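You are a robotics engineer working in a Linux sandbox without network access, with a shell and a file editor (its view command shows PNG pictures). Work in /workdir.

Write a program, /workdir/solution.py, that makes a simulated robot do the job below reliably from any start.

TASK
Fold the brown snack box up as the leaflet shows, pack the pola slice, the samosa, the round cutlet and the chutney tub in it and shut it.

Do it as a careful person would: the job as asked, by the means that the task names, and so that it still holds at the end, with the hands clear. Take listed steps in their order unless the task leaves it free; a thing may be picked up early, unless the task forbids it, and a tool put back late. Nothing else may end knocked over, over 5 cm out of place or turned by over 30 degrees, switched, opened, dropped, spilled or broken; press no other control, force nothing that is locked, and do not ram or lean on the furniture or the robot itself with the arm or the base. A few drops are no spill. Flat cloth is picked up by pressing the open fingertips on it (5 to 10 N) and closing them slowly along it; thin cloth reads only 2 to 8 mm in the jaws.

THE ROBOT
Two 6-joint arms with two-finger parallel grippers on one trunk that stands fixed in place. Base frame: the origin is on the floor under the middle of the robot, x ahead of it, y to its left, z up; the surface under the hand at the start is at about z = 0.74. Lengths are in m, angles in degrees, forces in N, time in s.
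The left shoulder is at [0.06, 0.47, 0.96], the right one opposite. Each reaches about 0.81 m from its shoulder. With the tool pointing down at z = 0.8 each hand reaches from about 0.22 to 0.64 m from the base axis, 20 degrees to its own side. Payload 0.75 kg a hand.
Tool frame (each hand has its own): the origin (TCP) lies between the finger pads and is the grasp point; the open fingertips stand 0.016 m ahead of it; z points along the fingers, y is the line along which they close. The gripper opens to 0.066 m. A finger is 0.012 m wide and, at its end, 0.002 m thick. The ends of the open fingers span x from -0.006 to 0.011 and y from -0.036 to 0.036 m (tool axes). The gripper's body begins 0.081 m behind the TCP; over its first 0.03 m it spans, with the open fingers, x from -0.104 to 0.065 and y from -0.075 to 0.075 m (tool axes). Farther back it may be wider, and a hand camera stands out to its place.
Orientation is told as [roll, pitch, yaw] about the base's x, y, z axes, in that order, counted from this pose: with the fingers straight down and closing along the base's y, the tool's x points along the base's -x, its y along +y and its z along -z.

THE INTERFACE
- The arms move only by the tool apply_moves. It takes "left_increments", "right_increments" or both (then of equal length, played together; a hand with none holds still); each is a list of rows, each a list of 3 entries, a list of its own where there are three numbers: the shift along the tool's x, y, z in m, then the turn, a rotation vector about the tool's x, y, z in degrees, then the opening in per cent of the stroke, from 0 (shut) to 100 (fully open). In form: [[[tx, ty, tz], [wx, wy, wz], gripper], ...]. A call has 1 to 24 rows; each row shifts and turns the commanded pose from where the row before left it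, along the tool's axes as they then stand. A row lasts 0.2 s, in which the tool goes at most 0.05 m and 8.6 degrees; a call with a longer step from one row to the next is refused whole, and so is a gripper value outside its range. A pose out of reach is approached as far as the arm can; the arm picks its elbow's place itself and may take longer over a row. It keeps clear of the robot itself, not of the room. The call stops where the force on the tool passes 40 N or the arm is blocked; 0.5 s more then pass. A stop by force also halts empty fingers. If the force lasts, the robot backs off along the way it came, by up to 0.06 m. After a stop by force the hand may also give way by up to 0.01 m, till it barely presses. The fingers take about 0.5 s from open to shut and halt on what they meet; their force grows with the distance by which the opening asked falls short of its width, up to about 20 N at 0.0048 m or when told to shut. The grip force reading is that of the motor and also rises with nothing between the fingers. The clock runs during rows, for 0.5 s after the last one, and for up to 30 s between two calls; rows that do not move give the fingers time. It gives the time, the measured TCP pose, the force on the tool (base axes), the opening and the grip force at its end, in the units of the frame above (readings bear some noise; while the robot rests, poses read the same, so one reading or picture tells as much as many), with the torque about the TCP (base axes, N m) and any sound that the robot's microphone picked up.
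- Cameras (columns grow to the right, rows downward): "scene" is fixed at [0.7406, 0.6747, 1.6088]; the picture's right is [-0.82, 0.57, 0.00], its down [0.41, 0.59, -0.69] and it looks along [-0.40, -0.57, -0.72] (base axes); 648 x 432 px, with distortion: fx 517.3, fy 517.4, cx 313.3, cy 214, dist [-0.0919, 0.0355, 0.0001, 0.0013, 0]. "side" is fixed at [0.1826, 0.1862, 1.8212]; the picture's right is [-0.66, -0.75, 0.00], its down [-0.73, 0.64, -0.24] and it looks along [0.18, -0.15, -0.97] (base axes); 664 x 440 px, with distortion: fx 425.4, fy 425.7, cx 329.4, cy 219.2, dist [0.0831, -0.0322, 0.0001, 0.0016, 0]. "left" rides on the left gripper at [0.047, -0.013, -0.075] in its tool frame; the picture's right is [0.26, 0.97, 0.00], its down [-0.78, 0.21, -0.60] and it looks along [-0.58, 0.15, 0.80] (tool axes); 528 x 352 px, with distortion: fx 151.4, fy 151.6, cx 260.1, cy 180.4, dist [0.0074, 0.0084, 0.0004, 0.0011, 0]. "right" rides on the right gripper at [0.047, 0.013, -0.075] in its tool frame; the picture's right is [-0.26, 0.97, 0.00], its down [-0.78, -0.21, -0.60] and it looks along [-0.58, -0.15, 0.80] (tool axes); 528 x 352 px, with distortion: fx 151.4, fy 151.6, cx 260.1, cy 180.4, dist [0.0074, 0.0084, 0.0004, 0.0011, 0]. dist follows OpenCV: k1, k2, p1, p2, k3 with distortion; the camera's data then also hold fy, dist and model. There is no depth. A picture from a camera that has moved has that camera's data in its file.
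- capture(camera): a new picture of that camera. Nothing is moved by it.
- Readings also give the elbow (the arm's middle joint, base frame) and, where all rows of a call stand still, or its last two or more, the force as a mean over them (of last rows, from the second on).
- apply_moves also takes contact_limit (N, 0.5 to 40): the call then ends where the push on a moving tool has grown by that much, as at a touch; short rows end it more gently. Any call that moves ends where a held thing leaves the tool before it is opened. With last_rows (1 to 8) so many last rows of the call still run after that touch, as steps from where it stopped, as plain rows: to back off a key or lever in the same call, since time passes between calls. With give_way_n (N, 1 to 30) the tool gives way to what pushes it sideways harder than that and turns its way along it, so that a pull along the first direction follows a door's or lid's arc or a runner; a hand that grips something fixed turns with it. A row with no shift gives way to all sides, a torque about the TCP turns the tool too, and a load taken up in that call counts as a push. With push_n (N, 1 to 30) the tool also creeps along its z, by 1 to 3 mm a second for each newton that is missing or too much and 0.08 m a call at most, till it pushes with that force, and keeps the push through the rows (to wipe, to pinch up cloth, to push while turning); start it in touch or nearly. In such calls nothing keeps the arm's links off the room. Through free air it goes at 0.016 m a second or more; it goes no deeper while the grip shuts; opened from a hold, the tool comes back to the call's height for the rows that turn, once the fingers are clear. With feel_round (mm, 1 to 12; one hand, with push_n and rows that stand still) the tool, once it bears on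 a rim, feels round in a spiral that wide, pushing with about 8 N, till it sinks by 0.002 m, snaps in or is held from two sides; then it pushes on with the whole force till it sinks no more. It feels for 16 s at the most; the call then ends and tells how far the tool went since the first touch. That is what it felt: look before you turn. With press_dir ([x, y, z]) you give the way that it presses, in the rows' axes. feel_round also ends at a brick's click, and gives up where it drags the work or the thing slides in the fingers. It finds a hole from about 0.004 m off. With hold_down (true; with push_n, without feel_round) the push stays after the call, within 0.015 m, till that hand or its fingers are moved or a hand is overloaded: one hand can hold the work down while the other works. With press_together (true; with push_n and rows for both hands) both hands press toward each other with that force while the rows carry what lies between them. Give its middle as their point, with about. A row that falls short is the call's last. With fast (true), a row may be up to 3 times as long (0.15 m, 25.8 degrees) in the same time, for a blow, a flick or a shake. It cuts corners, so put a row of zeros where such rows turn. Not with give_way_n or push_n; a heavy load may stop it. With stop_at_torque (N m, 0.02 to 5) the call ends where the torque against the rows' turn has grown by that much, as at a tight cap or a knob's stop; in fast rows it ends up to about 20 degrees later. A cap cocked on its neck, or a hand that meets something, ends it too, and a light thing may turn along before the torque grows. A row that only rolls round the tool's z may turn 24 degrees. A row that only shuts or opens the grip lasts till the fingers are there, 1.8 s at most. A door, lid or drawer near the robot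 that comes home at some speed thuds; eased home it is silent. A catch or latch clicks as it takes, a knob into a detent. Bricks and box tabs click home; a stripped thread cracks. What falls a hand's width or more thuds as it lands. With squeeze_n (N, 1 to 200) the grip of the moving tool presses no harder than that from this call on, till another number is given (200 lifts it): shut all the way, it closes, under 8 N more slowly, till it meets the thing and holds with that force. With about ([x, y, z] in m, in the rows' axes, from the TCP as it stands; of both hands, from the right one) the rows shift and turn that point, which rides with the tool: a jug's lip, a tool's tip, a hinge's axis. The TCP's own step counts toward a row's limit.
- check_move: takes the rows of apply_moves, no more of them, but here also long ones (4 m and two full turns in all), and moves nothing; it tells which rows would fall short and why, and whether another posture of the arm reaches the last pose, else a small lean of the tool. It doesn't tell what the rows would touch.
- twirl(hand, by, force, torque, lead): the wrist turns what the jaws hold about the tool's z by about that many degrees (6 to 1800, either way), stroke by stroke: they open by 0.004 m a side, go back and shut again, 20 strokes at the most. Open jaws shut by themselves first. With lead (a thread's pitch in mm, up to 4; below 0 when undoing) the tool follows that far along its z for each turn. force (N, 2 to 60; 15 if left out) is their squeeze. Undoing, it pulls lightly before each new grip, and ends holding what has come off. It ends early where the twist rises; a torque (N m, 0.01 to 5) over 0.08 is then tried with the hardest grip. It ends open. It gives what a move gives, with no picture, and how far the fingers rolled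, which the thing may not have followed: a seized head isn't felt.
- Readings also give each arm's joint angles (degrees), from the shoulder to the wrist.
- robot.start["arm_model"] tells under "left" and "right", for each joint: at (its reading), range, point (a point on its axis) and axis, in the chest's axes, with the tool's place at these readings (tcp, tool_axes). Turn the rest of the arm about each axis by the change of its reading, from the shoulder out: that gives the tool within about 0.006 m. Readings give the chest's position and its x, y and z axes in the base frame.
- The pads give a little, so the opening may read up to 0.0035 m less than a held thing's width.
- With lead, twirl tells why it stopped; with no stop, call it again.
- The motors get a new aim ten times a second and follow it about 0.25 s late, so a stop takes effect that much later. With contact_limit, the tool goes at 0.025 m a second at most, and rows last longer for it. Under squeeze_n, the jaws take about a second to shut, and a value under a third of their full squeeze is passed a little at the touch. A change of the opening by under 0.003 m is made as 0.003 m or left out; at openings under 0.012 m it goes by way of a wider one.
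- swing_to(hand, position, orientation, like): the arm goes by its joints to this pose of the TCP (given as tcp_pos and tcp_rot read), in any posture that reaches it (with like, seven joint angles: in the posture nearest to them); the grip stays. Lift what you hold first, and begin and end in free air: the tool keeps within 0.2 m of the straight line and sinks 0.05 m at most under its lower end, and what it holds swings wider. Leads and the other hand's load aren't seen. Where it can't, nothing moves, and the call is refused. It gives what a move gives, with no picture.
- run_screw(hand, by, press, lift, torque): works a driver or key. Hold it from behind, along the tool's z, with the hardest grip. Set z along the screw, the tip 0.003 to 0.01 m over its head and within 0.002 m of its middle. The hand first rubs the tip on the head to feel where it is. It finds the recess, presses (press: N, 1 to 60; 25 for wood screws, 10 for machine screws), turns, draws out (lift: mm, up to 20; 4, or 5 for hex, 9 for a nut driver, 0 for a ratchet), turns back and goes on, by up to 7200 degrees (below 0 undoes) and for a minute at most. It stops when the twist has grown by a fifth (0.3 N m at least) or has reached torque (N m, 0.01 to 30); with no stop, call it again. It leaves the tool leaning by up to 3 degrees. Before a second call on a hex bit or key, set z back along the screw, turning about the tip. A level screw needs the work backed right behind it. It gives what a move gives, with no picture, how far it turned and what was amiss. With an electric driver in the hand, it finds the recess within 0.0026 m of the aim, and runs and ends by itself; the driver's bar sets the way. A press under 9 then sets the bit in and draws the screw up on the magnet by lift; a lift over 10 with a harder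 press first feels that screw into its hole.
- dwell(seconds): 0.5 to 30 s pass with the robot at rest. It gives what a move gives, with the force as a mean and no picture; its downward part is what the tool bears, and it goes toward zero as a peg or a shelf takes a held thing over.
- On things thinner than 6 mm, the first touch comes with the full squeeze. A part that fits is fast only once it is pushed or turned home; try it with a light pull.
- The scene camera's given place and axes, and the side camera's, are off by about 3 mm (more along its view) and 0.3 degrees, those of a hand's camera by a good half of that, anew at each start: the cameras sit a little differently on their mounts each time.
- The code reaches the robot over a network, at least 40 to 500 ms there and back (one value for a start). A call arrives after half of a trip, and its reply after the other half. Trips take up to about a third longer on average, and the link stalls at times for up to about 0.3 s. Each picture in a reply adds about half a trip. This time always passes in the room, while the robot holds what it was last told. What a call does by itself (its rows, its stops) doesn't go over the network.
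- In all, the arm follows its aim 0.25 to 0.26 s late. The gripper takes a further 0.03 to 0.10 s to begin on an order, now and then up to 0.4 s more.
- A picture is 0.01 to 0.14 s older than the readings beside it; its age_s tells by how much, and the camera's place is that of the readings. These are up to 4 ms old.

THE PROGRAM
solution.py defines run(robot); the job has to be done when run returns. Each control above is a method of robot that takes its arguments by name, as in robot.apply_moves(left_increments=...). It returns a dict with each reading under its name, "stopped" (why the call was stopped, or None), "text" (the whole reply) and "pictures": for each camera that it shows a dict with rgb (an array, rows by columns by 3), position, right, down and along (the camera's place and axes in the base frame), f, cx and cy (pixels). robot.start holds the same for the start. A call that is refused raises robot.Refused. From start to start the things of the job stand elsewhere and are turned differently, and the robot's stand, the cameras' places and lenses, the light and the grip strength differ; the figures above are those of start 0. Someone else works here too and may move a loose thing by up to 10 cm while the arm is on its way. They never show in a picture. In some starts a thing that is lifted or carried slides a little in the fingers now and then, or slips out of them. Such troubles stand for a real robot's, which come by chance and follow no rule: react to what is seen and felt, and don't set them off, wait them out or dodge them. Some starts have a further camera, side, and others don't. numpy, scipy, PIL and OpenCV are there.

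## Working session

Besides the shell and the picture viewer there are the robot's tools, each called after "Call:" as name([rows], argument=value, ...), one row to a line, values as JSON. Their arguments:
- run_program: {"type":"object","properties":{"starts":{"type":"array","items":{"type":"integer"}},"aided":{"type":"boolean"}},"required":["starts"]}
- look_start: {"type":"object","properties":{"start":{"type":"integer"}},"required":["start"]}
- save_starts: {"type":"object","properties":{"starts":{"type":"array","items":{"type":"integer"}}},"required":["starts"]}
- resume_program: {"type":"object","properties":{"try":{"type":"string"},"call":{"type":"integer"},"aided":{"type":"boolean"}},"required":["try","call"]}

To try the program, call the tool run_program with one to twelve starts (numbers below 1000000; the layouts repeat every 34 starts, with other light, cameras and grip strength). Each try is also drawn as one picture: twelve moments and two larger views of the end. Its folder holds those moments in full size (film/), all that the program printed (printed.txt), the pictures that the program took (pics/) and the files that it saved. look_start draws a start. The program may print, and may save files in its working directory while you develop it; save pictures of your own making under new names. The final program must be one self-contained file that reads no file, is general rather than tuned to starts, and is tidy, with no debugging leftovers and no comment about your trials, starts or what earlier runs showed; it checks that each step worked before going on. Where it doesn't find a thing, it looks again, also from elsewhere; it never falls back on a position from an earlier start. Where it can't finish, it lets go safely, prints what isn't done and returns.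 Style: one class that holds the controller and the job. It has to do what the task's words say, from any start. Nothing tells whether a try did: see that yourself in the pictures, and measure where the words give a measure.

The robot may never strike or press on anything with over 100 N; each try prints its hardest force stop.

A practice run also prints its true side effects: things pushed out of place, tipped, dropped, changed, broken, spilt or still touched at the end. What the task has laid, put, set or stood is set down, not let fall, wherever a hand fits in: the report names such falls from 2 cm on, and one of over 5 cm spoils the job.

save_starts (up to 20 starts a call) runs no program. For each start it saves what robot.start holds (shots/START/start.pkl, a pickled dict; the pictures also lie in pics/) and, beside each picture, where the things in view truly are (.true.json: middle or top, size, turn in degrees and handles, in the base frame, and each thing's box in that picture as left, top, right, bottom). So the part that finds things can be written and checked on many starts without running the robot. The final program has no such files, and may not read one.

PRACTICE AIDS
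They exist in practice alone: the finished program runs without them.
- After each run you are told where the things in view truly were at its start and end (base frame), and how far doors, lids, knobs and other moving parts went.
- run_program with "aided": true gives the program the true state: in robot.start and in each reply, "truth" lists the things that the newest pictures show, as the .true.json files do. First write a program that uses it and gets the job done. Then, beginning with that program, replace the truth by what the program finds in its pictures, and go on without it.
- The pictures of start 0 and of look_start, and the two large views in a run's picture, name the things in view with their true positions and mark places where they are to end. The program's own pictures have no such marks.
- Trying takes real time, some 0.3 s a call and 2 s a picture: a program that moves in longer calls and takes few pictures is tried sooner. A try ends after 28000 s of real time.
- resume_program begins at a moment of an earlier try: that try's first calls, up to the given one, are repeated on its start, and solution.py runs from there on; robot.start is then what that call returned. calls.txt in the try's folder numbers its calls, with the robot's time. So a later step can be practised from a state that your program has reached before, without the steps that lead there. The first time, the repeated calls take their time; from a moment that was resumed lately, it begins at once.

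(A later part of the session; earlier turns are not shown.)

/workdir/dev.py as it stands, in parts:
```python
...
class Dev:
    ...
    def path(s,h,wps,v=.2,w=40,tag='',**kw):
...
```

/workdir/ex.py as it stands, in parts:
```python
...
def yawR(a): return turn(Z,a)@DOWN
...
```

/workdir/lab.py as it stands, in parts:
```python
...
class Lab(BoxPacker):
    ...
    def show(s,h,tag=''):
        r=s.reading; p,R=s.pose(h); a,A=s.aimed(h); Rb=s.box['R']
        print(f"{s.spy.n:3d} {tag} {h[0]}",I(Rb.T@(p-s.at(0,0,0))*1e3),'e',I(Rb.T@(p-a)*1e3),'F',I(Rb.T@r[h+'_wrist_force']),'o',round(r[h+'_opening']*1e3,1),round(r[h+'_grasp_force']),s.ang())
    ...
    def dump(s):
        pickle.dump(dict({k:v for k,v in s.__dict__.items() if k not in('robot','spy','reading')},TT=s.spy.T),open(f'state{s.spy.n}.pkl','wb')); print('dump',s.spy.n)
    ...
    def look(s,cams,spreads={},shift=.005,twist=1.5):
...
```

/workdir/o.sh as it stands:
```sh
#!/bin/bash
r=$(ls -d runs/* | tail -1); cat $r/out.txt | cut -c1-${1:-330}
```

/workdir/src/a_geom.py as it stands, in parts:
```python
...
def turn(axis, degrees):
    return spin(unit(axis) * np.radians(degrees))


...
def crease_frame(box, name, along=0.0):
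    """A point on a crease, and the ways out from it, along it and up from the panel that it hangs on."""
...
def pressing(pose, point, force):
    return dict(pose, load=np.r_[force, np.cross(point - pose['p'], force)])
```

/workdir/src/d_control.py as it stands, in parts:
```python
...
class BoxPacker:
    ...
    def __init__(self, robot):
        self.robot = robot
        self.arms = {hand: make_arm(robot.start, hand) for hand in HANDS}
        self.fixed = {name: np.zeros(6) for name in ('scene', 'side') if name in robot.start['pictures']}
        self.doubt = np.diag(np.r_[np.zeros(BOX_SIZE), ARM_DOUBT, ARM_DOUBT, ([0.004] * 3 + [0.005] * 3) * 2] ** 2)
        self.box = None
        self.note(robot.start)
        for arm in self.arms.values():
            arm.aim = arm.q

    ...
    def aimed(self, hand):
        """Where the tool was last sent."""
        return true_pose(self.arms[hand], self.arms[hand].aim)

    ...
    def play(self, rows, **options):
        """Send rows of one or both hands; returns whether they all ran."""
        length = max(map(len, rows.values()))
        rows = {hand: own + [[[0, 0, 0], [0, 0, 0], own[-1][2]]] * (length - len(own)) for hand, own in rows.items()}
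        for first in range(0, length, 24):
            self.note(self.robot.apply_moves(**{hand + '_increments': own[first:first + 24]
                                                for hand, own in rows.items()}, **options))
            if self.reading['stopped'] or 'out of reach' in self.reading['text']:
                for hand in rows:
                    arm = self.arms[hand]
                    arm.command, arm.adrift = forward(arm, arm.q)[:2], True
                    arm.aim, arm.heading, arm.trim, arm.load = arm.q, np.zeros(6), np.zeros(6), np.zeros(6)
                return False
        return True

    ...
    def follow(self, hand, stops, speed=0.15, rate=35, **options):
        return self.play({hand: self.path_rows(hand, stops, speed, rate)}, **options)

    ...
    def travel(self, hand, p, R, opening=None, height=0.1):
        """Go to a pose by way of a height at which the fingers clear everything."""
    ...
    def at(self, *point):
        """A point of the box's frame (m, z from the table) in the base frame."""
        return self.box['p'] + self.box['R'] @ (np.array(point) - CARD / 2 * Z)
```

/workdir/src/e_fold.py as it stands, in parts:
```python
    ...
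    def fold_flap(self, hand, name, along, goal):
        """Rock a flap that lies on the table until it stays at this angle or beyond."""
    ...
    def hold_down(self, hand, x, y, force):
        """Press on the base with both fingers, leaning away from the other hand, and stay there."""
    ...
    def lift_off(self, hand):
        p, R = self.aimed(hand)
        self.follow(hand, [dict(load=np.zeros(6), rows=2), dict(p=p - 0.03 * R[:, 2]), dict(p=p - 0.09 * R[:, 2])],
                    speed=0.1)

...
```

```bash
cd /workdir; ./o.sh 230 | sed 's/ nbe=.*//'; ls runs/038*/pics
```

```text
357 L l 3,47,20 e 1,1,2 F -1,0,1 o 40.2 0 T[0.373, 0.13] 1 front=90.0 top=70.3 inner=109.9 ns=89.3 fs=88.3 nfe=89.6 ffe=89.6
360 sq14 r -3,-89,35 e -8,8,4 F 1,5,4 o 8.6 14 T[0.373, 0.128] 1 front=90.0 top=70.5 inner=109.6 ns=89.3 fs=88.3 nfe=89.6 ffe=89.6
361 sq10 r -3,-89,35 e -8,8,4 F 1,6,4 o 8.6 10 T[0.373, 0.128] 1 front=90.0 top=70.5 inner=109.6 ns=89.3 fs=88.3 nfe=89.6 ffe=89.6
362 sq7 r -3,-89,35 e -8,8,4 F 0,5,3 o 8.9 7 T[0.373, 0.128] 1 front=90.0 top=70.5 inner=109.6 ns=89.3 fs=88.3 nfe=89.6 ffe=89.6
363 sq5 r -3,-89,35 e -8,8,4 F 1,6,3 o 8.9 7 T[0.373, 0.128] 1 front=90.0 top=70.5 inner=109.6 ns=89.3 fs=88.4 nfe=89.6 ffe=89.6
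364 sq3 r -3,-90,35 e -8,7,4 F -2,0,1 o 9.1 4 T[0.373, 0.127] 1 front=89.9 top=70.6 inner=109.5 ns=89.3 fs=88.4 nfe=89.6 ffe=89.6
365 sq2 r -3,-90,35 e -8,7,4 F -1,-1,1 o 9.1 4 T[0.373, 0.127] 1 front=89.9 top=70.6 inner=109.4 ns=89.3 fs=88.4 nfe=89.6 ffe=89.6
366 sq200 r -2,-91,35 e -7,7,4 F 1,5,2 o 8.2 33 T[0.373, 0.127] 1 front=90.0 top=70.6 inner=109.5 ns=89.3 fs=88.4 nfe=89.6 ffe=89.6
367 sq5 r -1,-91,35 e -6,6,4 F 0,2,1 o 8.9 6 T[0.374, 0.126] 1 front=89.9 top=70.7 inner=109.4 ns=89.3 fs=88.4 nfe=89.6 ffe=89.6
368 sq3 r -1,-91,34 e -6,6,4 F 2,5,3 o 9.1 4 T[0.374, 0.126] 1 front=89.9 top=71.1 inner=109.0 ns=89.3 fs=88.4 nfe=89.6 ffe=89.6
dump 368
415_left.json
415_left.png
416_right.json
416_right.png
426_left.json
426_left.png
427_right.json
427_right.png
```

```bash
cd /workdir; cat > solution.py <<'E'
import sys; sys.path.insert(0,'/workdir')
from ex import *
def run(robot):
    s=Lab(robot,'038_start3',368); h='right'
    s.follow(h,[dict(opening=0,rows=4)],squeeze_n=9); s.show(h,'sq')
    p,R=s.aimed(h)
    for f in (8,14,20,26):
        s.follow(h,[dict(load=np.r_[0,0,-f,0,0,0],rows=4)]); s.show(h,f'drag{f}')
    s.follow(h,[dict(load=np.r_[0,0,-10,0,0,0],rows=2)],squeeze_n=200); s.show(h,f'sq')
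    s.dump()
    c=crease_frame(s.box,'front'); tip=p+R[:,2]*.016
    for a in (5,10,15,20,10,0):
        Q=turn(c.axis,a); s.follow(h,[dict(p=tip+Q@(p-tip),R=Q@R,rows=3)]); s.show(h,f'tilt{a}')
    s.dump()
E
```

```text
(no output)
```

Call:
resume_program(try="038_start3", call=368, aided=true)

```text
start 3: the program crashed; ended at 729 s after 7 calls; force stops 0; side effects: snack box front is still touched; snack box inner is still touched; picture: runs/039_start3/film.png
truly, at the start (base frame, m): brown snack box middle [0.351, 0.113, 0.741], turned 0.0 degrees; pola slice middle [0.344, -0.199, 0.761], turned 71.0 degrees; brown snack box inside top [0.351, 0.115, 0.743], turned 0.0 degrees; samosa middle [0.422, -0.225, 0.759], turned 71.0 degrees; round cutlet middle [0.502, -0.253, 0.759], turned -109.0 degrees; chutney tub middle [0.58, -0.28, 0.761], turned 71.0 degrees; brown snack box front wall middle [0.35, -0.012, 0.741], turned to -0.0 degrees (shut 90.0, open 0.0); brown snack box wall top middle [0.35, -0.04, 0.741], turned to -0.0 degrees (shut 90.0, open 0.0); brown snack box left side middle [0.23, 0.114, 0.741], turned to 0.0 degrees (shut 90.0, open 0.0); brown snack box right side middle [0.471, 0.113, 0.741], turned to 0.0 degrees (shut 90.0, open 0.0); brown snack box inner wall middle [0.35, -0.067, 0.741], turned to 0.0 degrees (shut 90.0, open 0.0); brown snack box left front ear middle [0.23, -0.013, 0.741], turned to -0.0 degrees (shut 90.0, open 0.0); brown snack box right front ear middle [0.471, -0.015, 0.741], turned to -0.0 degrees (shut 90.0, open 0.0); brown snack box back wall middle [0.351, 0.239, 0.741], turned to -0.0 degrees (shut 90.0, open 0.0); small white board middle [0.462, -0.239, 0.745], turned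 71.0 degrees; brown snack box left back ear middle [0.231, 0.239, 0.741], turned to 0.0 degrees (shut 90.0, open 0.0)
truly, at the end (base frame, m): brown snack box middle [0.375, 0.121, 0.741], turned 2.0 degrees; pola slice middle [0.344, -0.199, 0.761], turned 71.0 degrees; brown snack box inside top [0.375, 0.122, 0.743], turned 2.0 degrees; samosa middle [0.422, -0.225, 0.759], turned 71.0 degrees; round cutlet middle [0.502, -0.253, 0.759], turned -109.0 degrees; chutney tub middle [0.58, -0.28, 0.761], turned 71.0 degrees; brown snack box inner wall middle [0.378, 0.026, 0.767], turned to 101.2 degrees (shut 90.0, open 0.0); brown snack box front wall middle [0.378, 0.019, 0.766], turned to 90.5 degrees (shut 90.0, open 0.0); brown snack box wall top middle [0.378, 0.023, 0.79], turned to 79.3 degrees (shut 90.0, open 0.0); brown snack box back wall middle [0.372, 0.246, 0.741], turned to 0.0 degrees (shut 90.0, open 0.0); brown snack box right back ear middle [0.443, 0.227, 0.766], turned to 76.0 degrees (shut 90.0, open 0.0); brown snack box left back ear middle [0.301, 0.224, 0.766], turned to 75.1 degrees (shut 90.0, open 0.0); brown snack box right side middle [0.472, 0.123, 0.766], turned to 88.8 degrees (shut 90.0, open 0.0); brown snack box left side middle [0.279, 0.118, 0.766], turned to 89.3 degrees (shut 90.0, open 0.0); brown snack box lid middle [0.368, 0.367, 0.741], turned to -0.0 degrees (shut 90.0, open 0.0); brown snack box right lid wing middle [0.479, 0.373, 0.742], turned to 0.3 degrees (shut 90.0, open 0.0)
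truly, parts that move: brown snack box front wall turns from 90 (shut) to 0 (open) degrees: -0 at the start, -0 to 90.5 on the way, 90.5 at the end; brown snack box wall top turns from 90 (shut) to 0 (open) degrees: -0 at the start, -0 to 79.3 on the way, 79.3 at the end; brown snack box left side turns from 90 (shut) to 0 (open) degrees: 0 at the start, 0 to 89.3 on the way, 89.3 at the end; brown snack box right side turns from 90 (shut) to 0 (open) degrees: 0 at the start, 0 to 88.8 on the way, 88.8 at the end; brown snack box inner wall turns from 90 (shut) to 0 (open) degrees: 0 at the start, 0 to 109.9 on the way, 101.2 at the end; brown snack box left front ear turns from 90 (shut) to 0 (open) degrees: -0 at the start, -0 to -0 on the way, -0 at the end; brown snack box right front ear turns from 90 (shut) to 0 (open) degrees: -0 at the start, -0 to -0 on the way, -0 at the end; brown snack box back wall turns from 90 (shut) to 0 (open) degrees: -0 at the start, -0.3 to -0 on the way, 0 at the end
Traceback (most recent call last):
  File "solution.py", line 13, in run
    Q=turn(c.axis,a); s.follow(h,[dict(p=tip+Q@(p-tip),R=Q@R,rows=3)]); s.show(h,f'tilt{a}')
                      ~~~~~~~~^^^^^^^^^^^^^^^^^^^^^^^^^^^^^^^^^^^^^^^^
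  File "<string>", line 615, in follow
  File "<string>", line 609, in path_rows
lab.Failure: the right arm cannot reach [0.388 0.028 0.77 ]
```

```bash
cd /workdir; ./o.sh 230 | sed 's/ nbe=.*//'
```

```text
369 sq r -1,-91,34 e -6,6,4 F 3,7,3 o 8.8 9 T[0.374, 0.126] 1 front=89.9 top=71.1 inner=109.0 ns=89.3 fs=88.4 nfe=89.6 ffe=89.6
370 drag8 r -1,-93,34 e -6,5,4 F 1,5,7 o 8.8 9 T[0.374, 0.125] 1 front=89.9 top=71.3 inner=108.8 ns=89.3 fs=88.4 nfe=89.6 ffe=89.6
371 drag14 r -1,-93,34 e -6,5,4 F -3,1,10 o 8.8 8 T[0.374, 0.125] 1 front=89.9 top=71.7 inner=108.5 ns=89.3 fs=88.4 nfe=89.6 ffe=89.6
372 drag20 r -1,-93,33 e -6,4,2 F 2,6,13 o 9.0 10 T[0.374, 0.125] 1 front=89.8 top=73.7 inner=106.5 ns=89.3 fs=88.5 nfe=89.6 ffe=89.6
373 drag26 r -2,-95,26 e -7,3,-4 F 3,8,13 o 9.1 9 T[0.374, 0.123] 1 front=89.7 top=76.3 inner=104.0 ns=89.3 fs=88.6 nfe=89.6 ffe=89.6
374 sq r -3,-97,26 e -8,0,-5 F -2,1,3 o 8.2 33 T[0.373, 0.12] 1 front=90.0 top=76.8 inner=103.6 ns=89.3 fs=88.7 nfe=89.6 ffe=89.6
dump 374
375 tilt5 r 0,-96,25 e -5,0,-5 F -7,-7,8 o 8.6 33 T[0.375, 0.121] 2 front=90.5 top=79.2 inner=101.3 ns=89.3 fs=88.8 nfe=89.6 ffe=89.6
```

```bash
cd /workdir; ls runs | tail -3; cat > solution.py <<'E'
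import sys; sys.path.insert(0,'/workdir')
from ex import *
def run(robot):
    s=Lab(robot,'039_start3',374); h='right'
    p,R=s.aimed(h)
    s.follow(h,[dict(opening=0,rows=3)],squeeze_n=14); s.show(h,'sq')
    for f in (20,26,32,38):
        s.follow(h,[dict(load=np.r_[0,0,-f,0,0,0],rows=4)]); s.show(h,f'drag{f}')
    print(s.reading['text'][:900])
    s.dump()
    s.follow(h,[dict(load=np.r_[0,0,-8,0,0,0],rows=2)]); s.show(h,'ease')
    s.follow(h,[dict(opening=.014,rows=5)],squeeze_n=200); s.show(h,'open14')
    s.follow(h,[dict(opening=.02,rows=5)],squeeze_n=200); s.show(h,'open20')
    s.follow(h,[dict(opening=.03,rows=5)],squeeze_n=200); s.show(h,'open30')
    s.dump()
E
```

```text
037_start3
038_start3
039_start3
```

Call:
resume_program(try="039_start3", call=374, aided=true)

```text
start 3: the program ran to its end; ended at 742 s after 9 calls; force stops 0; side effects: snack box is still touched; picture: runs/040_start3/film.png
truly, at the start (base frame, m): brown snack box middle [0.351, 0.113, 0.741], turned 0.0 degrees; pola slice middle [0.344, -0.199, 0.761], turned 71.0 degrees; brown snack box inside top [0.351, 0.115, 0.743], turned 0.0 degrees; samosa middle [0.422, -0.225, 0.759], turned 71.0 degrees; round cutlet middle [0.502, -0.253, 0.759], turned -109.0 degrees; chutney tub middle [0.58, -0.28, 0.761], turned 71.0 degrees; brown snack box front wall middle [0.35, -0.012, 0.741], turned to -0.0 degrees (shut 90.0, open 0.0); brown snack box wall top middle [0.35, -0.04, 0.741], turned to -0.0 degrees (shut 90.0, open 0.0); brown snack box left side middle [0.23, 0.114, 0.741], turned to 0.0 degrees (shut 90.0, open 0.0); brown snack box right side middle [0.471, 0.113, 0.741], turned to 0.0 degrees (shut 90.0, open 0.0); brown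 snack box inner wall middle [0.35, -0.067, 0.741], turned to 0.0 degrees (shut 90.0, open 0.0); brown snack box left front ear middle [0.23, -0.013, 0.741], turned to -0.0 degrees (shut 90.0, open 0.0); brown snack box right front ear middle [0.471, -0.015, 0.741], turned to -0.0 degrees (shut 90.0, open 0.0); brown snack box back wall middle [0.351, 0.239, 0.741], turned to -0.0 degrees (shut 90.0, open 0.0); small white board middle [0.462, -0.239, 0.745], turned 71.0 degrees; brown snack box left back ear middle [0.231, 0.239, 0.741], turned to 0.0 degrees (shut 90.0, open 0.0)
truly, at the end (base frame, m): brown snack box middle [0.374, 0.117, 0.741], turned 1.0 degrees; pola slice middle [0.344, -0.199, 0.761], turned 71.0 degrees; brown snack box inside top [0.374, 0.119, 0.743], turned 1.0 degrees; samosa middle [0.422, -0.225, 0.759], turned 71.0 degrees; round cutlet middle [0.502, -0.253, 0.759], turned -109.0 degrees; chutney tub middle [0.58, -0.28, 0.761], turned 71.0 degrees; brown snack box front wall middle [0.377, 0.015, 0.766], turned to 89.5 degrees (shut 90.0, open 0.0); brown snack box inner wall middle [0.376, 0.022, 0.767], turned to 100.3 degrees (shut 90.0, open 0.0); brown snack box wall top middle [0.376, 0.019, 0.79], turned to 78.7 degrees (shut 90.0, open 0.0); brown snack box back wall middle [0.371, 0.243, 0.741], turned to 0.0 degrees (shut 90.0, open 0.0); brown snack box right back ear middle [0.442, 0.223, 0.766], turned to 76.0 degrees (shut 90.0, open 0.0); brown snack box left back ear middle [0.301, 0.22, 0.766], turned to 75.1 degrees (shut 90.0, open 0.0); brown snack box right side middle [0.471, 0.119, 0.766], turned to 88.8 degrees (shut 90.0, open 0.0); brown snack box left side middle [0.277, 0.115, 0.766], turned to 89.2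 degrees (shut 90.0, open 0.0); brown snack box lid middle [0.368, 0.363, 0.741], turned to -0.0 degrees (shut 90.0, open 0.0); brown snack box right lid wing middle [0.479, 0.369, 0.742], turned to 0.3 degrees (shut 90.0, open 0.0)
truly, parts that move: brown snack box front wall turns from 90 (shut) to 0 (open) degrees: -0 at the start, -0 to 90 on the way, 89.5 at the end; brown snack box wall top turns from 90 (shut) to 0 (open) degrees: -0 at the start, -0 to 80 on the way, 78.7 at the end; brown snack box left side turns from 90 (shut) to 0 (open) degrees: 0 at the start, 0 to 89.3 on the way, 89.2 at the end; brown snack box right side turns from 90 (shut) to 0 (open) degrees: 0 at the start, 0 to 88.8 on the way, 88.8 at the end; brown snack box inner wall turns from 90 (shut) to 0 (open) degrees: 0 at the start, 0 to 109 on the way, 100.3 at the end; brown snack box left front ear turns from 90 (shut) to 0 (open) degrees: -0 at the start, -0 to -0 on the way, -0 at the end; brown snack box right front ear turns from 90 (shut) to 0 (open) degrees: -0 at the start, -0 to -0 on the way, -0 at the end; brown snack box back wall turns from 90 (shut) to 0 (open) degrees: -0 at the start, -0.1 to -0 on the way, 0 at the end
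```

```bash
cd /workdir; ./o.sh 230 | sed 's/ nbe=.*//'
```

```text
375 sq r -2,-98,26 e -7,-1,-5 F -2,-2,2 o 8.6 14 T[0.374, 0.119] 1 front=90.0 top=76.9 inner=103.4 ns=89.3 fs=88.7 nfe=89.6 ffe=89.6
376 drag20 r -2,-98,26 e -7,-1,-5 F -1,0,13 o 8.6 14 T[0.374, 0.119] 1 front=90.0 top=76.9 inner=103.4 ns=89.3 fs=88.7 nfe=89.6 ffe=89.6
377 drag26 r -2,-98,26 e -7,-1,-5 F -1,0,17 o 8.6 14 T[0.374, 0.119] 1 front=90.0 top=77.3 inner=103.1 ns=89.3 fs=88.7 nfe=89.6 ffe=89.6
378 drag32 r -2,-99,24 e -7,-1,-6 F 2,4,20 o 8.8 15 T[0.374, 0.119] 1 front=90.0 top=78.5 inner=102.0 ns=89.3 fs=88.7 nfe=89.6 ffe=89.6
   ~~ 379 ['heard: click, click']
379 drag38 r -2,-99,22 e -7,-2,-8 F 0,1,22 o 8.9 15 T[0.374, 0.119] 1 front=89.9 top=80.0 inner=100.5 ns=89.3 fs=88.8 nfe=89.6 ffe=89.6
time: 735.2
left_tcp_pos: [0.3806, 0.1664, 0.7622]
left_tcp_rot: [1.0, 33.3, 89.2]
left_wrist_force: [-1.1, 0.2, 0.2]
left_ft_torque: [0.02, -0.01, 0.04]
left_opening: 0.0402
left_grasp_force: 0.1
left_joint angles: [30.8, 33.0, 0.0, 113.4, 63.0, 33.0, 65.3]
left_elbow: [0.2433, 0.361, 1.1791]
right_tcp_pos: [0.3785, 0.0128, 0.7642]
right_tcp_rot: [-2.5, -7.8, 2.6]
right_wrist_force: [0.3, 1.0, 22.0]
right_ft_torque: [0.02, -0.05, 0.05]
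right_opening: 0.0089
right_grasp_force: 15.4
right_joint angles: [59.3, 59.1, 0.0, 50.7, -8.4, 68.3, 59.8]
right_elbow: [0.207, -0.222, 1.063]
right joints allow a turn about the tool's z of: [110.0, -230.0]
chest position: [-0.0002, 0.0003, 0.9601]
chest axes: [[1.0, 0.0, 0.0002], [0.0, 1.0, -0.0001], [-0.0002, 0.0001, 1.0]]
heard: click, click
stops so far: 1, the hardest at 40 N
dump 379
380 ease r -2,-99,21 e -7,-2,-10 F -1,0,-1 o 8.6 14 T[0.374, 0.118] 1 front=89.9 top=80.0 inner=100.5 ns=89.3 fs=88.8 nfe=89.6 ffe=89.6
381 open14 r 0,-101,22 e -6,-3,-9 F 1,2,-1 o 13.6 0 T[0.374, 0.117] 1 front=89.5 top=78.7 inner=100.3 ns=89.3 fs=88.8 nfe=89.6 ffe=89.6
382 open20 r 0,-102,23 e -5,-5,-8 F -3,-4,1 o 19.6 0 T[0.374, 0.117] 1 front=89.5 top=78.7 inner=100.3 ns=89.3 fs=88.8 nfe=89.6 ffe=89.6
383 open30 r 0,-102,23 e -5,-5,-8 F -1,-2,0 o 29.6 0 T[0.374, 0.117] 1 front=89.5 top=78.7 inner=100.3 ns=89.2 fs=88.8 nfe=89.6 ffe=89.6
dump 383
```

```bash
cd /workdir; python3 - <<'E'
s=open('src/d_control.py').read()
s=s.replace("""                for hand in rows:
                    arm = self.arms[hand]
                    arm.command, arm.adrift""","""                for arm in self.arms.values():
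                    arm.command, arm.adrift""")
open('src/d_control.py','w').write(s)
E
cat > solution.py <<'E'
import sys; sys.path.insert(0,'/workdir')
from ex import *
def run(robot):
    s=Lab(robot,'040_start3',383)
    s.lift_off('right'); s.lift_off('left')
    s.arms['left'].adrift=True
    s.travel('left',s.at(0,.25,.12),yawR(-90),STROKE,.12)
    s.look(['left','scene'])
    s.hold_down('right',0,-.02,25); s.dump()
    for name in ('near wing','far wing'):
        s.fold_flap('left',name,0,55)
        s.dump()
E
```

```text
(no output)
```

Call:
resume_program(try="040_start3", call=383, aided=true)

```text
start 3: the program crashed; ended at 765 s after 10 calls; force stops 0; side effects: snack box is still touched; picture: runs/041_start3/film.png
truly, at the start (base frame, m): brown snack box middle [0.351, 0.113, 0.741], turned 0.0 degrees; pola slice middle [0.344, -0.199, 0.761], turned 71.0 degrees; brown snack box inside top [0.351, 0.115, 0.743], turned 0.0 degrees; samosa middle [0.422, -0.225, 0.759], turned 71.0 degrees; round cutlet middle [0.502, -0.253, 0.759], turned -109.0 degrees; chutney tub middle [0.58, -0.28, 0.761], turned 71.0 degrees; brown snack box front wall middle [0.35, -0.012, 0.741], turned to -0.0 degrees (shut 90.0, open 0.0); brown snack box wall top middle [0.35, -0.04, 0.741], turned to -0.0 degrees (shut 90.0, open 0.0); brown snack box left side middle [0.23, 0.114, 0.741], turned to 0.0 degrees (shut 90.0, open 0.0); brown snack box right side middle [0.471, 0.113, 0.741], turned to 0.0 degrees (shut 90.0, open 0.0); brown snack box inner wall middle [0.35, -0.067, 0.741], turned to 0.0 degrees (shut 90.0, open 0.0); brown snack box left front ear middle [0.23, -0.013, 0.741], turned to -0.0 degrees (shut 90.0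, open 0.0); brown snack box right front ear middle [0.471, -0.015, 0.741], turned to -0.0 degrees (shut 90.0, open 0.0); brown snack box back wall middle [0.351, 0.239, 0.741], turned to -0.0 degrees (shut 90.0, open 0.0); small white board middle [0.462, -0.239, 0.745], turned 71.0 degrees; brown snack box left back ear middle [0.231, 0.239, 0.741], turned to 0.0 degrees (shut 90.0, open 0.0)
truly, at the end (base frame, m): brown snack box middle [0.374, 0.118, 0.741], turned 1.0 degrees; pola slice middle [0.344, -0.199, 0.761], turned 71.0 degrees; brown snack box inside top [0.374, 0.119, 0.743], turned 1.0 degrees; samosa middle [0.422, -0.225, 0.759], turned 71.0 degrees; round cutlet middle [0.502, -0.253, 0.759], turned -109.0 degrees; chutney tub middle [0.58, -0.28, 0.761], turned 71.0 degrees; brown snack box inner wall middle [0.377, 0.023, 0.767], turned to 100.3 degrees (shut 90.0, open 0.0); brown snack box front wall middle [0.377, 0.016, 0.766], turned to 89.5 degrees (shut 90.0, open 0.0); brown snack box wall top middle [0.377, 0.019, 0.79], turned to 78.7 degrees (shut 90.0, open 0.0); brown snack box left front ear middle [0.309, 0.017, 0.766], turned to 89.6 degrees (shut 90.0, open 0.0); brown snack box left side middle [0.278, 0.115, 0.766], turned to 89.2 degrees (shut 90.0, open 0.0); brown snack box right side middle [0.471, 0.12, 0.766], turned to 88.8 degrees (shut 90.0, open 0.0); brown snack box lid middle [0.368, 0.364, 0.741], turned to -0.0 degrees (shut 90.0, open 0.0); brown snack box left back ear middle [0.301, 0.221, 0.766], turned to 75.1 degrees (shut 90.0, open 0.0); brown snack box right back ear middle [0.443, 0.224, 0.766], turned to 76.0 degrees (shut 90.0, open 0.0); brown snack box back wall middle [0.371, 0.243, 0.741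], turned to 0.0 degrees (shut 90.0, open 0.0)
truly, parts that move: brown snack box front wall turns from 90 (shut) to 0 (open) degrees: -0 at the start, -0 to 90 on the way, 89.5 at the end; brown snack box wall top turns from 90 (shut) to 0 (open) degrees: -0 at the start, -0 to 80 on the way, 78.7 at the end; brown snack box left side turns from 90 (shut) to 0 (open) degrees: 0 at the start, 0 to 89.3 on the way, 89.2 at the end; brown snack box right side turns from 90 (shut) to 0 (open) degrees: 0 at the start, 0 to 88.8 on the way, 88.8 at the end; brown snack box inner wall turns from 90 (shut) to 0 (open) degrees: 0 at the start, 0 to 103.6 on the way, 100.3 at the end; brown snack box left front ear turns from 90 (shut) to 0 (open) degrees: -0 at the start, -0 to 89.6 on the way, 89.6 at the end; brown snack box right front ear turns from 90 (shut) to 0 (open) degrees: -0 at the start, -0 to -0 on the way, -0 at the end; brown snack box back wall turns from 90 (shut) to 0 (open) degrees: -0 at the start, -0 to -0 on the way, 0 at the end
Traceback (most recent call last):
  File "solution.py", line 11, in run
    s.fold_flap('left',name,0,55)
    ~~~~~~~~~~~^^^^^^^^^^^^^^^^^^
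  File "<string>", line 830, in fold_flap
lab.Failure: the near wing is out of reach
```

```bash
cd /workdir; ./o.sh 330 | sed -E 's/ (front|top|inner|ns|fs|nfe|ffe|nbe|fbe)=[-0-9./]*//g'
```

```text
391 fit43 273 0.86 d [4.  1.3] 0.2
   off near front ear 85.37393436323912 89.6
393 hold r -1,-27,17 e -1,0,0 F -4,-4,25 o 39.8 1 T[0.374, 0.118] 1
dump 393
```

```bash
cd /workdir; grep -l -i "drag\|slide" runs/*/solution.py; for r in runs/0{01,02,03,04,05,06,07,08,09,10,11,12}_*; do echo "== $r"; grep -v "^import\|^from" $r/solution.py | head -12 | cut -c1-170; done; cat tab.py | head -30
```

```text
runs/032_start3/solution.py
runs/033_start3/solution.py
runs/039_start3/solution.py
runs/040_start3/solution.py
== runs/001_*
== runs/002_*
== runs/003_start0
R0=np.diag([-1.,1,-1])
def rpy(a): return Ro.from_euler('xyz',a,degrees=True).as_matrix()@R0
def run(robot):
    print(os.getcwd(), os.listdir('.'), sys.version, [a for a in dir(robot) if a[0]!='_'])
    s=robot.start
    print([t['name'] for t in s['truth']] if isinstance(s['truth'],list) else s['truth'])
    cmd={h:[np.array(s[h+'_tcp_pos']),rpy(s[h+'_tcp_rot'])] for h in('left','right')}
    def go(h,p,R,g=100,**kw):
        p0,Ra=cmd[h]; p=np.array(p)
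        rv=Ro.from_matrix(Ra.T@R).as_rotvec()
        n=int(max(np.linalg.norm(p-p0)/0.04,np.degrees(np.linalg.norm(rv))/8,1)+1)
        rows=[];Rc=Ra
== runs/004_start3
def run(robot):
    d=Dev(robot); d.box()
    Rr=rot([1,-.5,0],35)@rpy([0,0,30])
    Rl=rpy([0,0,-90])
    d.go('left',[0.35,0.35,1.0],g=0)
    d.cap('side')
    d.go('right',d.B(0,-0.03,.1),Rr,g=0)
    d.go('right',d.B(0,-0.03,.04),Rr,g=0)
    d.cap('right')
    for i in range(14): d.by('right',[0,0,-.003],tag='press')
    d.go('left',d.B(.17,0.07,.1),Rl)
    d.go('left',d.B(.17,0.07,.035),Rl)
== runs/005_start3
def run(robot):
    d=Dev(robot); d.box()
    # finger shape, seen from the other hand
    d.go('left',[0.36,0.06,0.97],rpy([0,0,0]),g=100)
    d.go('right',[0.36,-0.09,1.05],rot(X,90)@rpy([0,0,90]),g=100)
    d.go('right',[0.36,-0.07,1.05]); d.cap('right')
    d.go('left',[0.36,0.06,0.97],rpy([0,0,-90]),g=100); d.cap('right')
    d.go('left',[0.36,0.06,0.97],rpy([0,0,-90]),g=0); d.cap('right')
    d.go('right',[0.36,-0.2,1.05]);d.cap('side');d.cap('scene')
    d.go('left',d.B(0,.36,.2),rpy([0,0,0]),g=100)
    d.cap('left'); d.cap('side')
    for tilt in (30,45):
== runs/006_start3
def run(robot):
    d=Dev(robot); d.box()
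    d.go('left',d.B(0,.36,.2),rpy([0,0,0]),g=100)
    d.cap('side')
    for tilt in (30,50):
        R=rot(X,-tilt)@rpy([0,0,0]); tip=R@np.array([0,.033,.016])
        d.box()
        d.go('left',d.B(0,.395,.06)-tip,R)
        d.go('left',d.B(0,.395,.015)-tip,R)
        d.by('left',[0,0,-.03],tag='down',contact_limit=3,v=.02)
        for i in range(5): d.by('left',[0,-.01,0],tag='in',push_n=1,press_dir=(R.T@-Z).tolist(),v=.02)
        d.cap('left')
== runs/007_start3
def run(robot):
    d=Dev(robot); d.box()
    d.go('left',[0.35,0.35,1.0],g=100)
    d.cap('side')
    Rr=rot([1,0,0],35)@rpy([0,0,90])
    d.go('right',d.B(-0.02,-0.03,.1),Rr,g=100)
    d.go('right',d.B(-0.02,-0.03,.035),Rr)
    d.by('right',[0,0,-.03],tag='down',contact_limit=3,v=.02)
    d.by('right',[0,0,-.015],tag='press')
    d.box()
    def pose(r,th,tilt,gap,dy=0):
        R=d.Rb@rot(Y,tilt)@rpy([0,0,-90])
== runs/008_start1
def run(robot):
    d=Dev(robot); d.box(); rng=np.random.default_rng(1)
    for h,o,s in(('left','right',1),('right','left',-1)):
        d.go(o,[.3,-s*.42,1.05],rpy([0,0,0]),g=100); d.cap('side')
        q=d.q(h); n=0
        while n<26:
            p=d.B(rng.uniform(-.1,.1),rng.uniform(-.12,.3) if s>0 else rng.uniform(-.2,.0),rng.uniform(.08,.16))
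            a=rng.uniform(0,6.28); R=rot([np.cos(a),np.sin(a),0],rng.uniform(0,35))@rpy([0,0,rng.uniform(-130,40)*s])
            q1,e=d.kin[h].ik(p,R,q)
            if e>1e-4 or q1[1]>66 or q1[2]<25 or q1[4]<20 or abs(q1[3])>80 or abs(q1[5])>150 or (p-R[:,2]*.2)[0]>.52 or (p-R[:,2]*.2)[0]<.25: continue
            q=q1;n+=1
            d.go(h,p,R,g=100); d.cap(h)
== runs/008_start6
def run(robot):
    d=Dev(robot); d.box(); rng=np.random.default_rng(1)
    for h,o,s in(('left','right',1),('right','left',-1)):
        d.go(o,[.3,-s*.42,1.05],rpy([0,0,0]),g=100); d.cap('side')
        q=d.q(h); n=0
        while n<26:
            p=d.B(rng.uniform(-.1,.1),rng.uniform(-.12,.3) if s>0 else rng.uniform(-.2,.0),rng.uniform(.08,.16))
            a=rng.uniform(0,6.28); R=rot([np.cos(a),np.sin(a),0],rng.uniform(0,35))@rpy([0,0,rng.uniform(-130,40)*s])
            q1,e=d.kin[h].ik(p,R,q)
            if e>1e-4 or q1[1]>66 or q1[2]<25 or q1[4]<20 or abs(q1[3])>80 or abs(q1[5])>150 or (p-R[:,2]*.2)[0]>.52 or (p-R[:,2]*.2)[0]<.25: continue
            q=q1;n+=1
            d.go(h,p,R,g=100); d.cap(h)
== runs/009_start6
def run(robot):
    d=Dev(robot); d.box(); L=[]
    def note(tag,h):
        L.append((tag,h,d.cmd[h],{k:v for k,v in d.last.items() if k!='pictures'}))
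    def swing(h,p,a):
        d.last=robot.swing_to(hand=h,position=list(map(float,p)),orientation=list(map(float,a)),like=d.last[h+'_joint angles']); d.cmd[h]=(np.array(p,float),rpy(a)); d.sh
    swing('right',[.3,-.42,1.05],[0,0,0]); print(d.last['text'][-400:])
    h='left'; K=d.kin[h]
    swing(h,[.36,.2,.92],[0,0,-30])
    for i in range(2):
        d.last=robot.dwell(seconds=2); d.show(h,'dwell')
    q0,_=K.ik(*d.cmd[h],d.q(h))
== runs/010_start3
def run(robot):
    s=Lab(robot); begin(s); calib(s); s.move('left',p=s.at(0,0,.12),R=yawR(-90)); s.dump()
    pinch(s,'left','far side',0,.0475,1)
    s.move('left',p=s.at(0,0,.12),R=yawR(-90)); s.dump()
    pinch(s,'left','near side',0,.0475,-1)
== runs/011_start3
def run(robot):
    s=Lab(robot); s.load('010_start3',16)
    pinch(s,'left','far side',0,.0475,1)
== runs/012_start3
def run(robot):
    s=Lab(robot,'010_start3',16)
    pinch(s,'left','far side',0,.0475,1)
import json,glob,pickle,numpy as np
names=set()
for s in range(34):
    d=pickle.load(open(f'shots/{s}/start.pkl','rb'))
    T={}
    for f in glob.glob(f'shots/{s}/pics/*.true.json'):
        for t in json.load(open(f))['things']: T[t['name']]=t
    names|=set(T)
    b=T['brown snack box']
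    print(s,'side' in d['pictures'],b['centre'][:2],b['yaw'],[(k[:4],T[k]['centre'][:2],T[k].get('yaw')) for k in ('pola slice','chutney tub') if k in T], np.round(d['pictures']['scene']['position'],2), np.round(d['pictures']['side']['position'],2) if 'side' in d['pictures'] else '')
    for k in T:
        if k not in ('pola slice','samosa','round cutlet','chutney tub') and 'brown' not in k and s in(1,7): print('   ',T[k])
print(names)grep: runs/001_*/solution.py: No such file or directory
grep: runs/002_*/solution.py: No such file or directory
```

```bash
cd /workdir; cat > solution.py <<'E'
import sys; sys.path.insert(0,'/workdir')
from ex import *
def run(robot):
    s=Lab(robot,'041_start3',393); h='right'
    p,R=s.aimed(h); pt=s.at(0,-.02,.003)
    for f in (6,12):
        s.follow(h,[dict(load=pressing(dict(p=p),pt,-f*Z)['load'],rows=3)]); s.show(h,f'f{f}')
        for d in (.01,.02,.03,.04,.02,0):
            s.follow(h,[dict(p=p+d*X,rows=3)],speed=.03); s.show(h,f'x{d}')
        for a in (8,16,0):
            Q=turn(Z,a); s.follow(h,[dict(p=pt+Q@(p-pt),R=Q@R,rows=3)],rate=15); s.show(h,f'a{a}')
E
```

```text
(no output)
```

Call:
resume_program(try="041_start3", call=393, aided=true)

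```text
start 3: the program ran to its end; ended at 793 s after 20 calls; force stops 0; side effects: snack box is still touched; picture: runs/042_start3/film.png
truly, at the start (base frame, m): brown snack box middle [0.351, 0.113, 0.741], turned 0.0 degrees; pola slice middle [0.344, -0.199, 0.761], turned 71.0 degrees; brown snack box inside top [0.351, 0.115, 0.743], turned 0.0 degrees; samosa middle [0.422, -0.225, 0.759], turned 71.0 degrees; round cutlet middle [0.502, -0.253, 0.759], turned -109.0 degrees; chutney tub middle [0.58, -0.28, 0.761], turned 71.0 degrees; brown snack box front wall middle [0.35, -0.012, 0.741], turned to -0.0 degrees (shut 90.0, open 0.0); brown snack box wall top middle [0.35, -0.04, 0.741], turned to -0.0 degrees (shut 90.0, open 0.0); brown snack box left side middle [0.23, 0.114, 0.741], turned to 0.0 degrees (shut 90.0, open 0.0); brown snack box right side middle [0.471, 0.113, 0.741], turned to 0.0 degrees (shut 90.0, open 0.0); brown snack box inner wall middle [0.35, -0.067, 0.741], turned to 0.0 degrees (shut 90.0, open 0.0); brown snack box left front ear middle [0.23, -0.013, 0.741], turned to -0.0 degrees (shut 90.0, open 0.0); brown snack box right front ear middle [0.471, -0.015, 0.741], turned to -0.0 degrees (shut 90.0, open 0.0); brown snack box back wall middle [0.351, 0.239, 0.741], turned to -0.0 degrees (shut 90.0, open 0.0); small white board middle [0.462, -0.239, 0.745], turned 71.0 degrees; brown snack box left back ear middle [0.231, 0.239, 0.741], turned to 0.0 degrees (shut 90.0, open 0.0)
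truly, at the end (base frame, m): brown snack box middle [0.385, 0.118, 0.741], turned 2.0 degrees; brown snack box inside top [0.385, 0.119, 0.743], turned 2.0 degrees; samosa middle [0.422, -0.225, 0.759], turned 71.0 degrees; round cutlet middle [0.502, -0.253, 0.759], turned -109.0 degrees; chutney tub middle [0.58, -0.28, 0.761], turned 71.0 degrees; brown snack box inner wall middle [0.389, 0.023, 0.767], turned to 100.3 degrees (shut 90.0, open 0.0); brown snack box front wall middle [0.39, 0.016, 0.766], turned to 89.5 degrees (shut 90.0, open 0.0); brown snack box wall top middle [0.389, 0.019, 0.79], turned to 78.7 degrees (shut 90.0, open 0.0); brown snack box left side middle [0.289, 0.114, 0.766], turned to 89.2 degrees (shut 90.0, open 0.0); brown snack box right side middle [0.482, 0.121, 0.766], turned to 88.7 degrees (shut 90.0, open 0.0); brown snack box lid middle [0.376, 0.364, 0.741], turned to -0.0 degrees (shut 90.0, open 0.0); brown snack box left lid wing middle [0.265, 0.362, 0.742], turned to 0.3 degrees (shut 90.0, open 0.0); brown snack box left back ear middle [0.311, 0.22, 0.766], turned to 75.0 degrees (shut 90.0, open 0.0); brown snack box lid flap middle [0.371, 0.48, 0.742], turned to 0.0 degrees (shut 90.0, open 0.0); brown snack box right back ear middle [0.452, 0.225, 0.766], turned to 76.0 degrees (shut 90.0, open 0.0); brown snack box back wall middle [0.38, 0.243, 0.741], turned to 0.0 degrees (shut 90.0, open 0.0)
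truly, parts that move: brown snack box front wall turns from 90 (shut) to 0 (open) degrees: -0 at the start, -0 to 89.5 on the way, 89.5 at the end; brown snack box wall top turns from 90 (shut) to 0 (open) degrees: -0 at the start, -0 to 78.7 on the way, 78.7 at the end; brown snack box left side turns from 90 (shut) to 0 (open) degrees: 0 at the start, 0 to 89.2 on the way, 89.2 at the end; brown snack box right side turns from 90 (shut) to 0 (open) degrees: 0 at the start, 0 to 88.8 on the way, 88.7 at the end; brown snack box inner wall turns from 90 (shut) to 0 (open) degrees: 0 at the start, 0 to 100.3 on the way, 100.3 at the end; brown snack box left front ear turns from 90 (shut) to 0 (open) degrees: -0 at the start, -0 to -0 on the way, -0 at the end; brown snack box right front ear turns from 90 (shut) to 0 (open) degrees: -0 at the start, -0 to -0 on the way, -0 at the end; brown snack box back wall turns from 90 (shut) to 0 (open) degrees: -0 at the start, -0 to -0 on the way, 0 at the end
```

```bash
cd /workdir; cat > oo.sh <<'E'
#!/bin/bash
# usage: oo.sh 'a|b|c' (angles to hide)
./o.sh 400 | sed -E "s/ ($1)=[-0-9./]*//g" | cut -c1-200
E
chmod +x oo.sh; ./oo.sh 'front|top|inner|ns|fs|nfe|ffe|nbe|fbe'
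```

```text
394 f6 r 0,-26,17 e 0,0,-1 F -4,-4,9 o 39.8 1 T[0.375, 0.118] 1
395 x0.01 r 2,-24,17 e -8,3,0 F -7,-8,10 o 39.7 0 T[0.377, 0.12] 2
396 x0.02 r 8,-22,17 e -12,5,0 F -7,-7,10 o 39.5 0 T[0.382, 0.123] 2
397 x0.03 r 16,-20,17 e -14,7,-1 F -9,-7,10 o 39.2 0 T[0.388, 0.125] 2
398 x0.04 r 26,-20,17 e -14,8,0 F -8,-6,8 o 39.1 0 T[0.396, 0.127] 3
399 x0.02 r 23,-29,17 e 3,-2,0 F 5,7,2 o 39.5 0 T[0.394, 0.12] 3
400 x0 r 12,-34,17 e 12,-8,0 F 6,6,2 o 39.4 0 T[0.386, 0.116] 2
401 a8 r 8,-32,17 e 7,-5,0 F -2,-4,7 o 39.4 0 T[0.382, 0.116] 1
402 a16 r 7,-29,17 e 6,-3,0 F -2,-4,7 o 39.4 0 T[0.382, 0.116] 1
403 a0 r 6,-33,17 e 6,-6,0 F 4,2,4 o 39.7 0 T[0.382, 0.116] 1
404 f12 r 6,-33,17 e 6,-7,0 F 1,1,9 o 39.4 0 T[0.381, 0.116] 1
405 x0.01 r 8,-30,17 e -2,-3,-1 F -7,-9,17 o 39.5 0 T[0.383, 0.119] 2
406 x0.02 r 12,-26,17 e -8,1,-1 F -8,-8,17 o 39.5 0 T[0.386, 0.123] 2
407 x0.03 r 17,-23,17 e -13,4,-1 F -9,-8,17 o 39.6 0 T[0.39, 0.127] 3
408 x0.04 r 22,-21,17 e -18,7,-1 F -9,-8,16 o 39.5 0 T[0.394, 0.129] 3
409 x0.02 r 20,-29,17 e 0,-2,0 F 5,8,7 o 39.4 0 T[0.393, 0.123] 3
410 x0 r 13,-35,17 e 13,-9,0 F 7,5,7 o 39.1 0 T[0.388, 0.118] 2
411 a8 r 11,-33,17 e 10,-6,0 F -1,-3,13 o 39.4 0 T[0.386, 0.118] 2
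412 a16 r 10,-31,17 e 8,-5,0 F 1,-1,12 o 39.0 0 T[0.386, 0.118] 2
413 a0 r 9,-36,17 e 9,-9,0 F 4,0,10 o 39.5 0 T[0.385, 0.118] 2
```

```bash
cd /workdir; cat > solution.py <<'E'
import sys; sys.path.insert(0,'/workdir')
from ex import *
def run(robot):
    s=Lab(robot,'041_start3',393); h='right'
    p,R=s.aimed(h); pt=s.at(0,-.02,.003)
    s.follow(h,[dict(load=pressing(dict(p=p),pt,-6*Z)['load'],rows=3),dict(p=p+[.04,-.005,0],rows=5),dict(p=p+[.022,0,0])],speed=.03)
    s.follow(h,[dict(load=pressing(dict(p=p),pt,-25*Z)['load'],rows=3)]); s.show(h,'held')
    s.look(['left']); s.dump()
    for name in ('near wing','far wing'):
        s.fold_flap('left',name,0,55)
        s.dump()
E
```

```text
(no output)
```

Call:
resume_program(try="041_start3", call=393, aided=true)

```text
start 3: the program crashed; ended at 874 s after 57 calls; force stops 0; side effects: snack box is still touched; snack box lid is still touched; snack box right dust is still touched; picture: runs/043_start3/film.png
truly, at the start (base frame, m): brown snack box middle [0.351, 0.113, 0.741], turned 0.0 degrees; pola slice middle [0.344, -0.199, 0.761], turned 71.0 degrees; brown snack box inside top [0.351, 0.115, 0.743], turned 0.0 degrees; samosa middle [0.422, -0.225, 0.759], turned 71.0 degrees; round cutlet middle [0.502, -0.253, 0.759], turned -109.0 degrees; chutney tub middle [0.58, -0.28, 0.761], turned 71.0 degrees; brown snack box front wall middle [0.35, -0.012, 0.741], turned to -0.0 degrees (shut 90.0, open 0.0); brown snack box wall top middle [0.35, -0.04, 0.741], turned to -0.0 degrees (shut 90.0, open 0.0); brown snack box left side middle [0.23, 0.114, 0.741], turned to 0.0 degrees (shut 90.0, open 0.0); brown snack box right side middle [0.471, 0.113, 0.741],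 turned to 0.0 degrees (shut 90.0, open 0.0); brown snack box inner wall middle [0.35, -0.067, 0.741], turned to 0.0 degrees (shut 90.0, open 0.0); brown snack box left front ear middle [0.23, -0.013, 0.741], turned to -0.0 degrees (shut 90.0, open 0.0); brown snack box right front ear middle [0.471, -0.015, 0.741], turned to -0.0 degrees (shut 90.0, open 0.0); brown snack box back wall middle [0.351, 0.239, 0.741], turned to -0.0 degrees (shut 90.0, open 0.0); small white board middle [0.462, -0.239, 0.745], turned 71.0 degrees; brown snack box left back ear middle [0.231, 0.239, 0.741], turned to 0.0 degrees (shut 90.0, open 0.0)
truly, at the end (base frame, m): brown snack box middle [0.394, 0.117, 0.741], turned 2.0 degrees; pola slice middle [0.344, -0.199, 0.761], turned 71.0 degrees; brown snack box inside top [0.394, 0.118, 0.743], turned 2.0 degrees; samosa middle [0.422, -0.225, 0.759], turned 71.0 degrees; round cutlet middle [0.502, -0.253, 0.759], turned -109.0 degrees; chutney tub middle [0.58, -0.28, 0.761], turned 71.0 degrees; brown snack box right lid wing middle [0.496, 0.369, 0.749], turned to 22.4 degrees (shut 90.0, open 0.0); brown snack box inner wall middle [0.396, 0.022, 0.767], turned to 100.3 degrees (shut 90.0, open 0.0); brown snack box front wall middle [0.397, 0.015, 0.766], turned to 89.5 degrees (shut 90.0, open 0.0); brown snack box wall top middle [0.396, 0.018, 0.79], turned to 78.7 degrees (shut 90.0, open 0.0); brown snack box right front ear middle [0.464, 0.02, 0.766], turned to 89.6 degrees (shut 90.0, open 0.0); brown snack box right side middle [0.491, 0.119, 0.766], turned to 88.6 degrees (shut 90.0, open 0.0); brown snack box left side middle [0.297, 0.114, 0.766], turned to 89.1 degrees (shut 90.0, open 0.0); brown snack box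 lid middle [0.386, 0.363, 0.741], turned to -0.0 degrees (shut 90.0, open 0.0); brown snack box right back ear middle [0.461, 0.223, 0.766], turned to 75.9 degrees (shut 90.0, open 0.0); brown snack box left back ear middle [0.32, 0.22, 0.766], turned to 75.0 degrees (shut 90.0, open 0.0)
truly, parts that move: brown snack box front wall turns from 90 (shut) to 0 (open) degrees: -0 at the start, -0 to 89.5 on the way, 89.5 at the end; brown snack box wall top turns from 90 (shut) to 0 (open) degrees: -0 at the start, -0 to 78.7 on the way, 78.7 at the end; brown snack box left side turns from 90 (shut) to 0 (open) degrees: 0 at the start, 0 to 89.2 on the way, 89.1 at the end; brown snack box right side turns from 90 (shut) to 0 (open) degrees: 0 at the start, 0 to 88.8 on the way, 88.6 at the end; brown snack box inner wall turns from 90 (shut) to 0 (open) degrees: 0 at the start, 0 to 100.3 on the way, 100.3 at the end; brown snack box left front ear turns from 90 (shut) to 0 (open) degrees: -0 at the start, -0 to 89.6 on the way, 89.6 at the end; brown snack box right front ear turns from 90 (shut) to 0 (open) degrees: -0 at the start, -0 to 89.6 on the way, 89.6 at the end; brown snack box back wall turns from 90 (shut) to 0 (open) degrees: -0 at the start, -0 to -0 on the way, 0 at the end
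Traceback (most recent call last):
  File "solution.py", line 10, in run
    s.fold_flap('left',name,0,55)
    ~~~~~~~~~~~^^^^^^^^^^^^^^^^^^
  File "<string>", line 835, in fold_flap
  File "<string>", line 779, in rock
  File "<string>", line 614, in follow
  File "<string>", line 608, in path_rows
lab.Failure: the left arm cannot reach [0.49  0.366 0.768]
```

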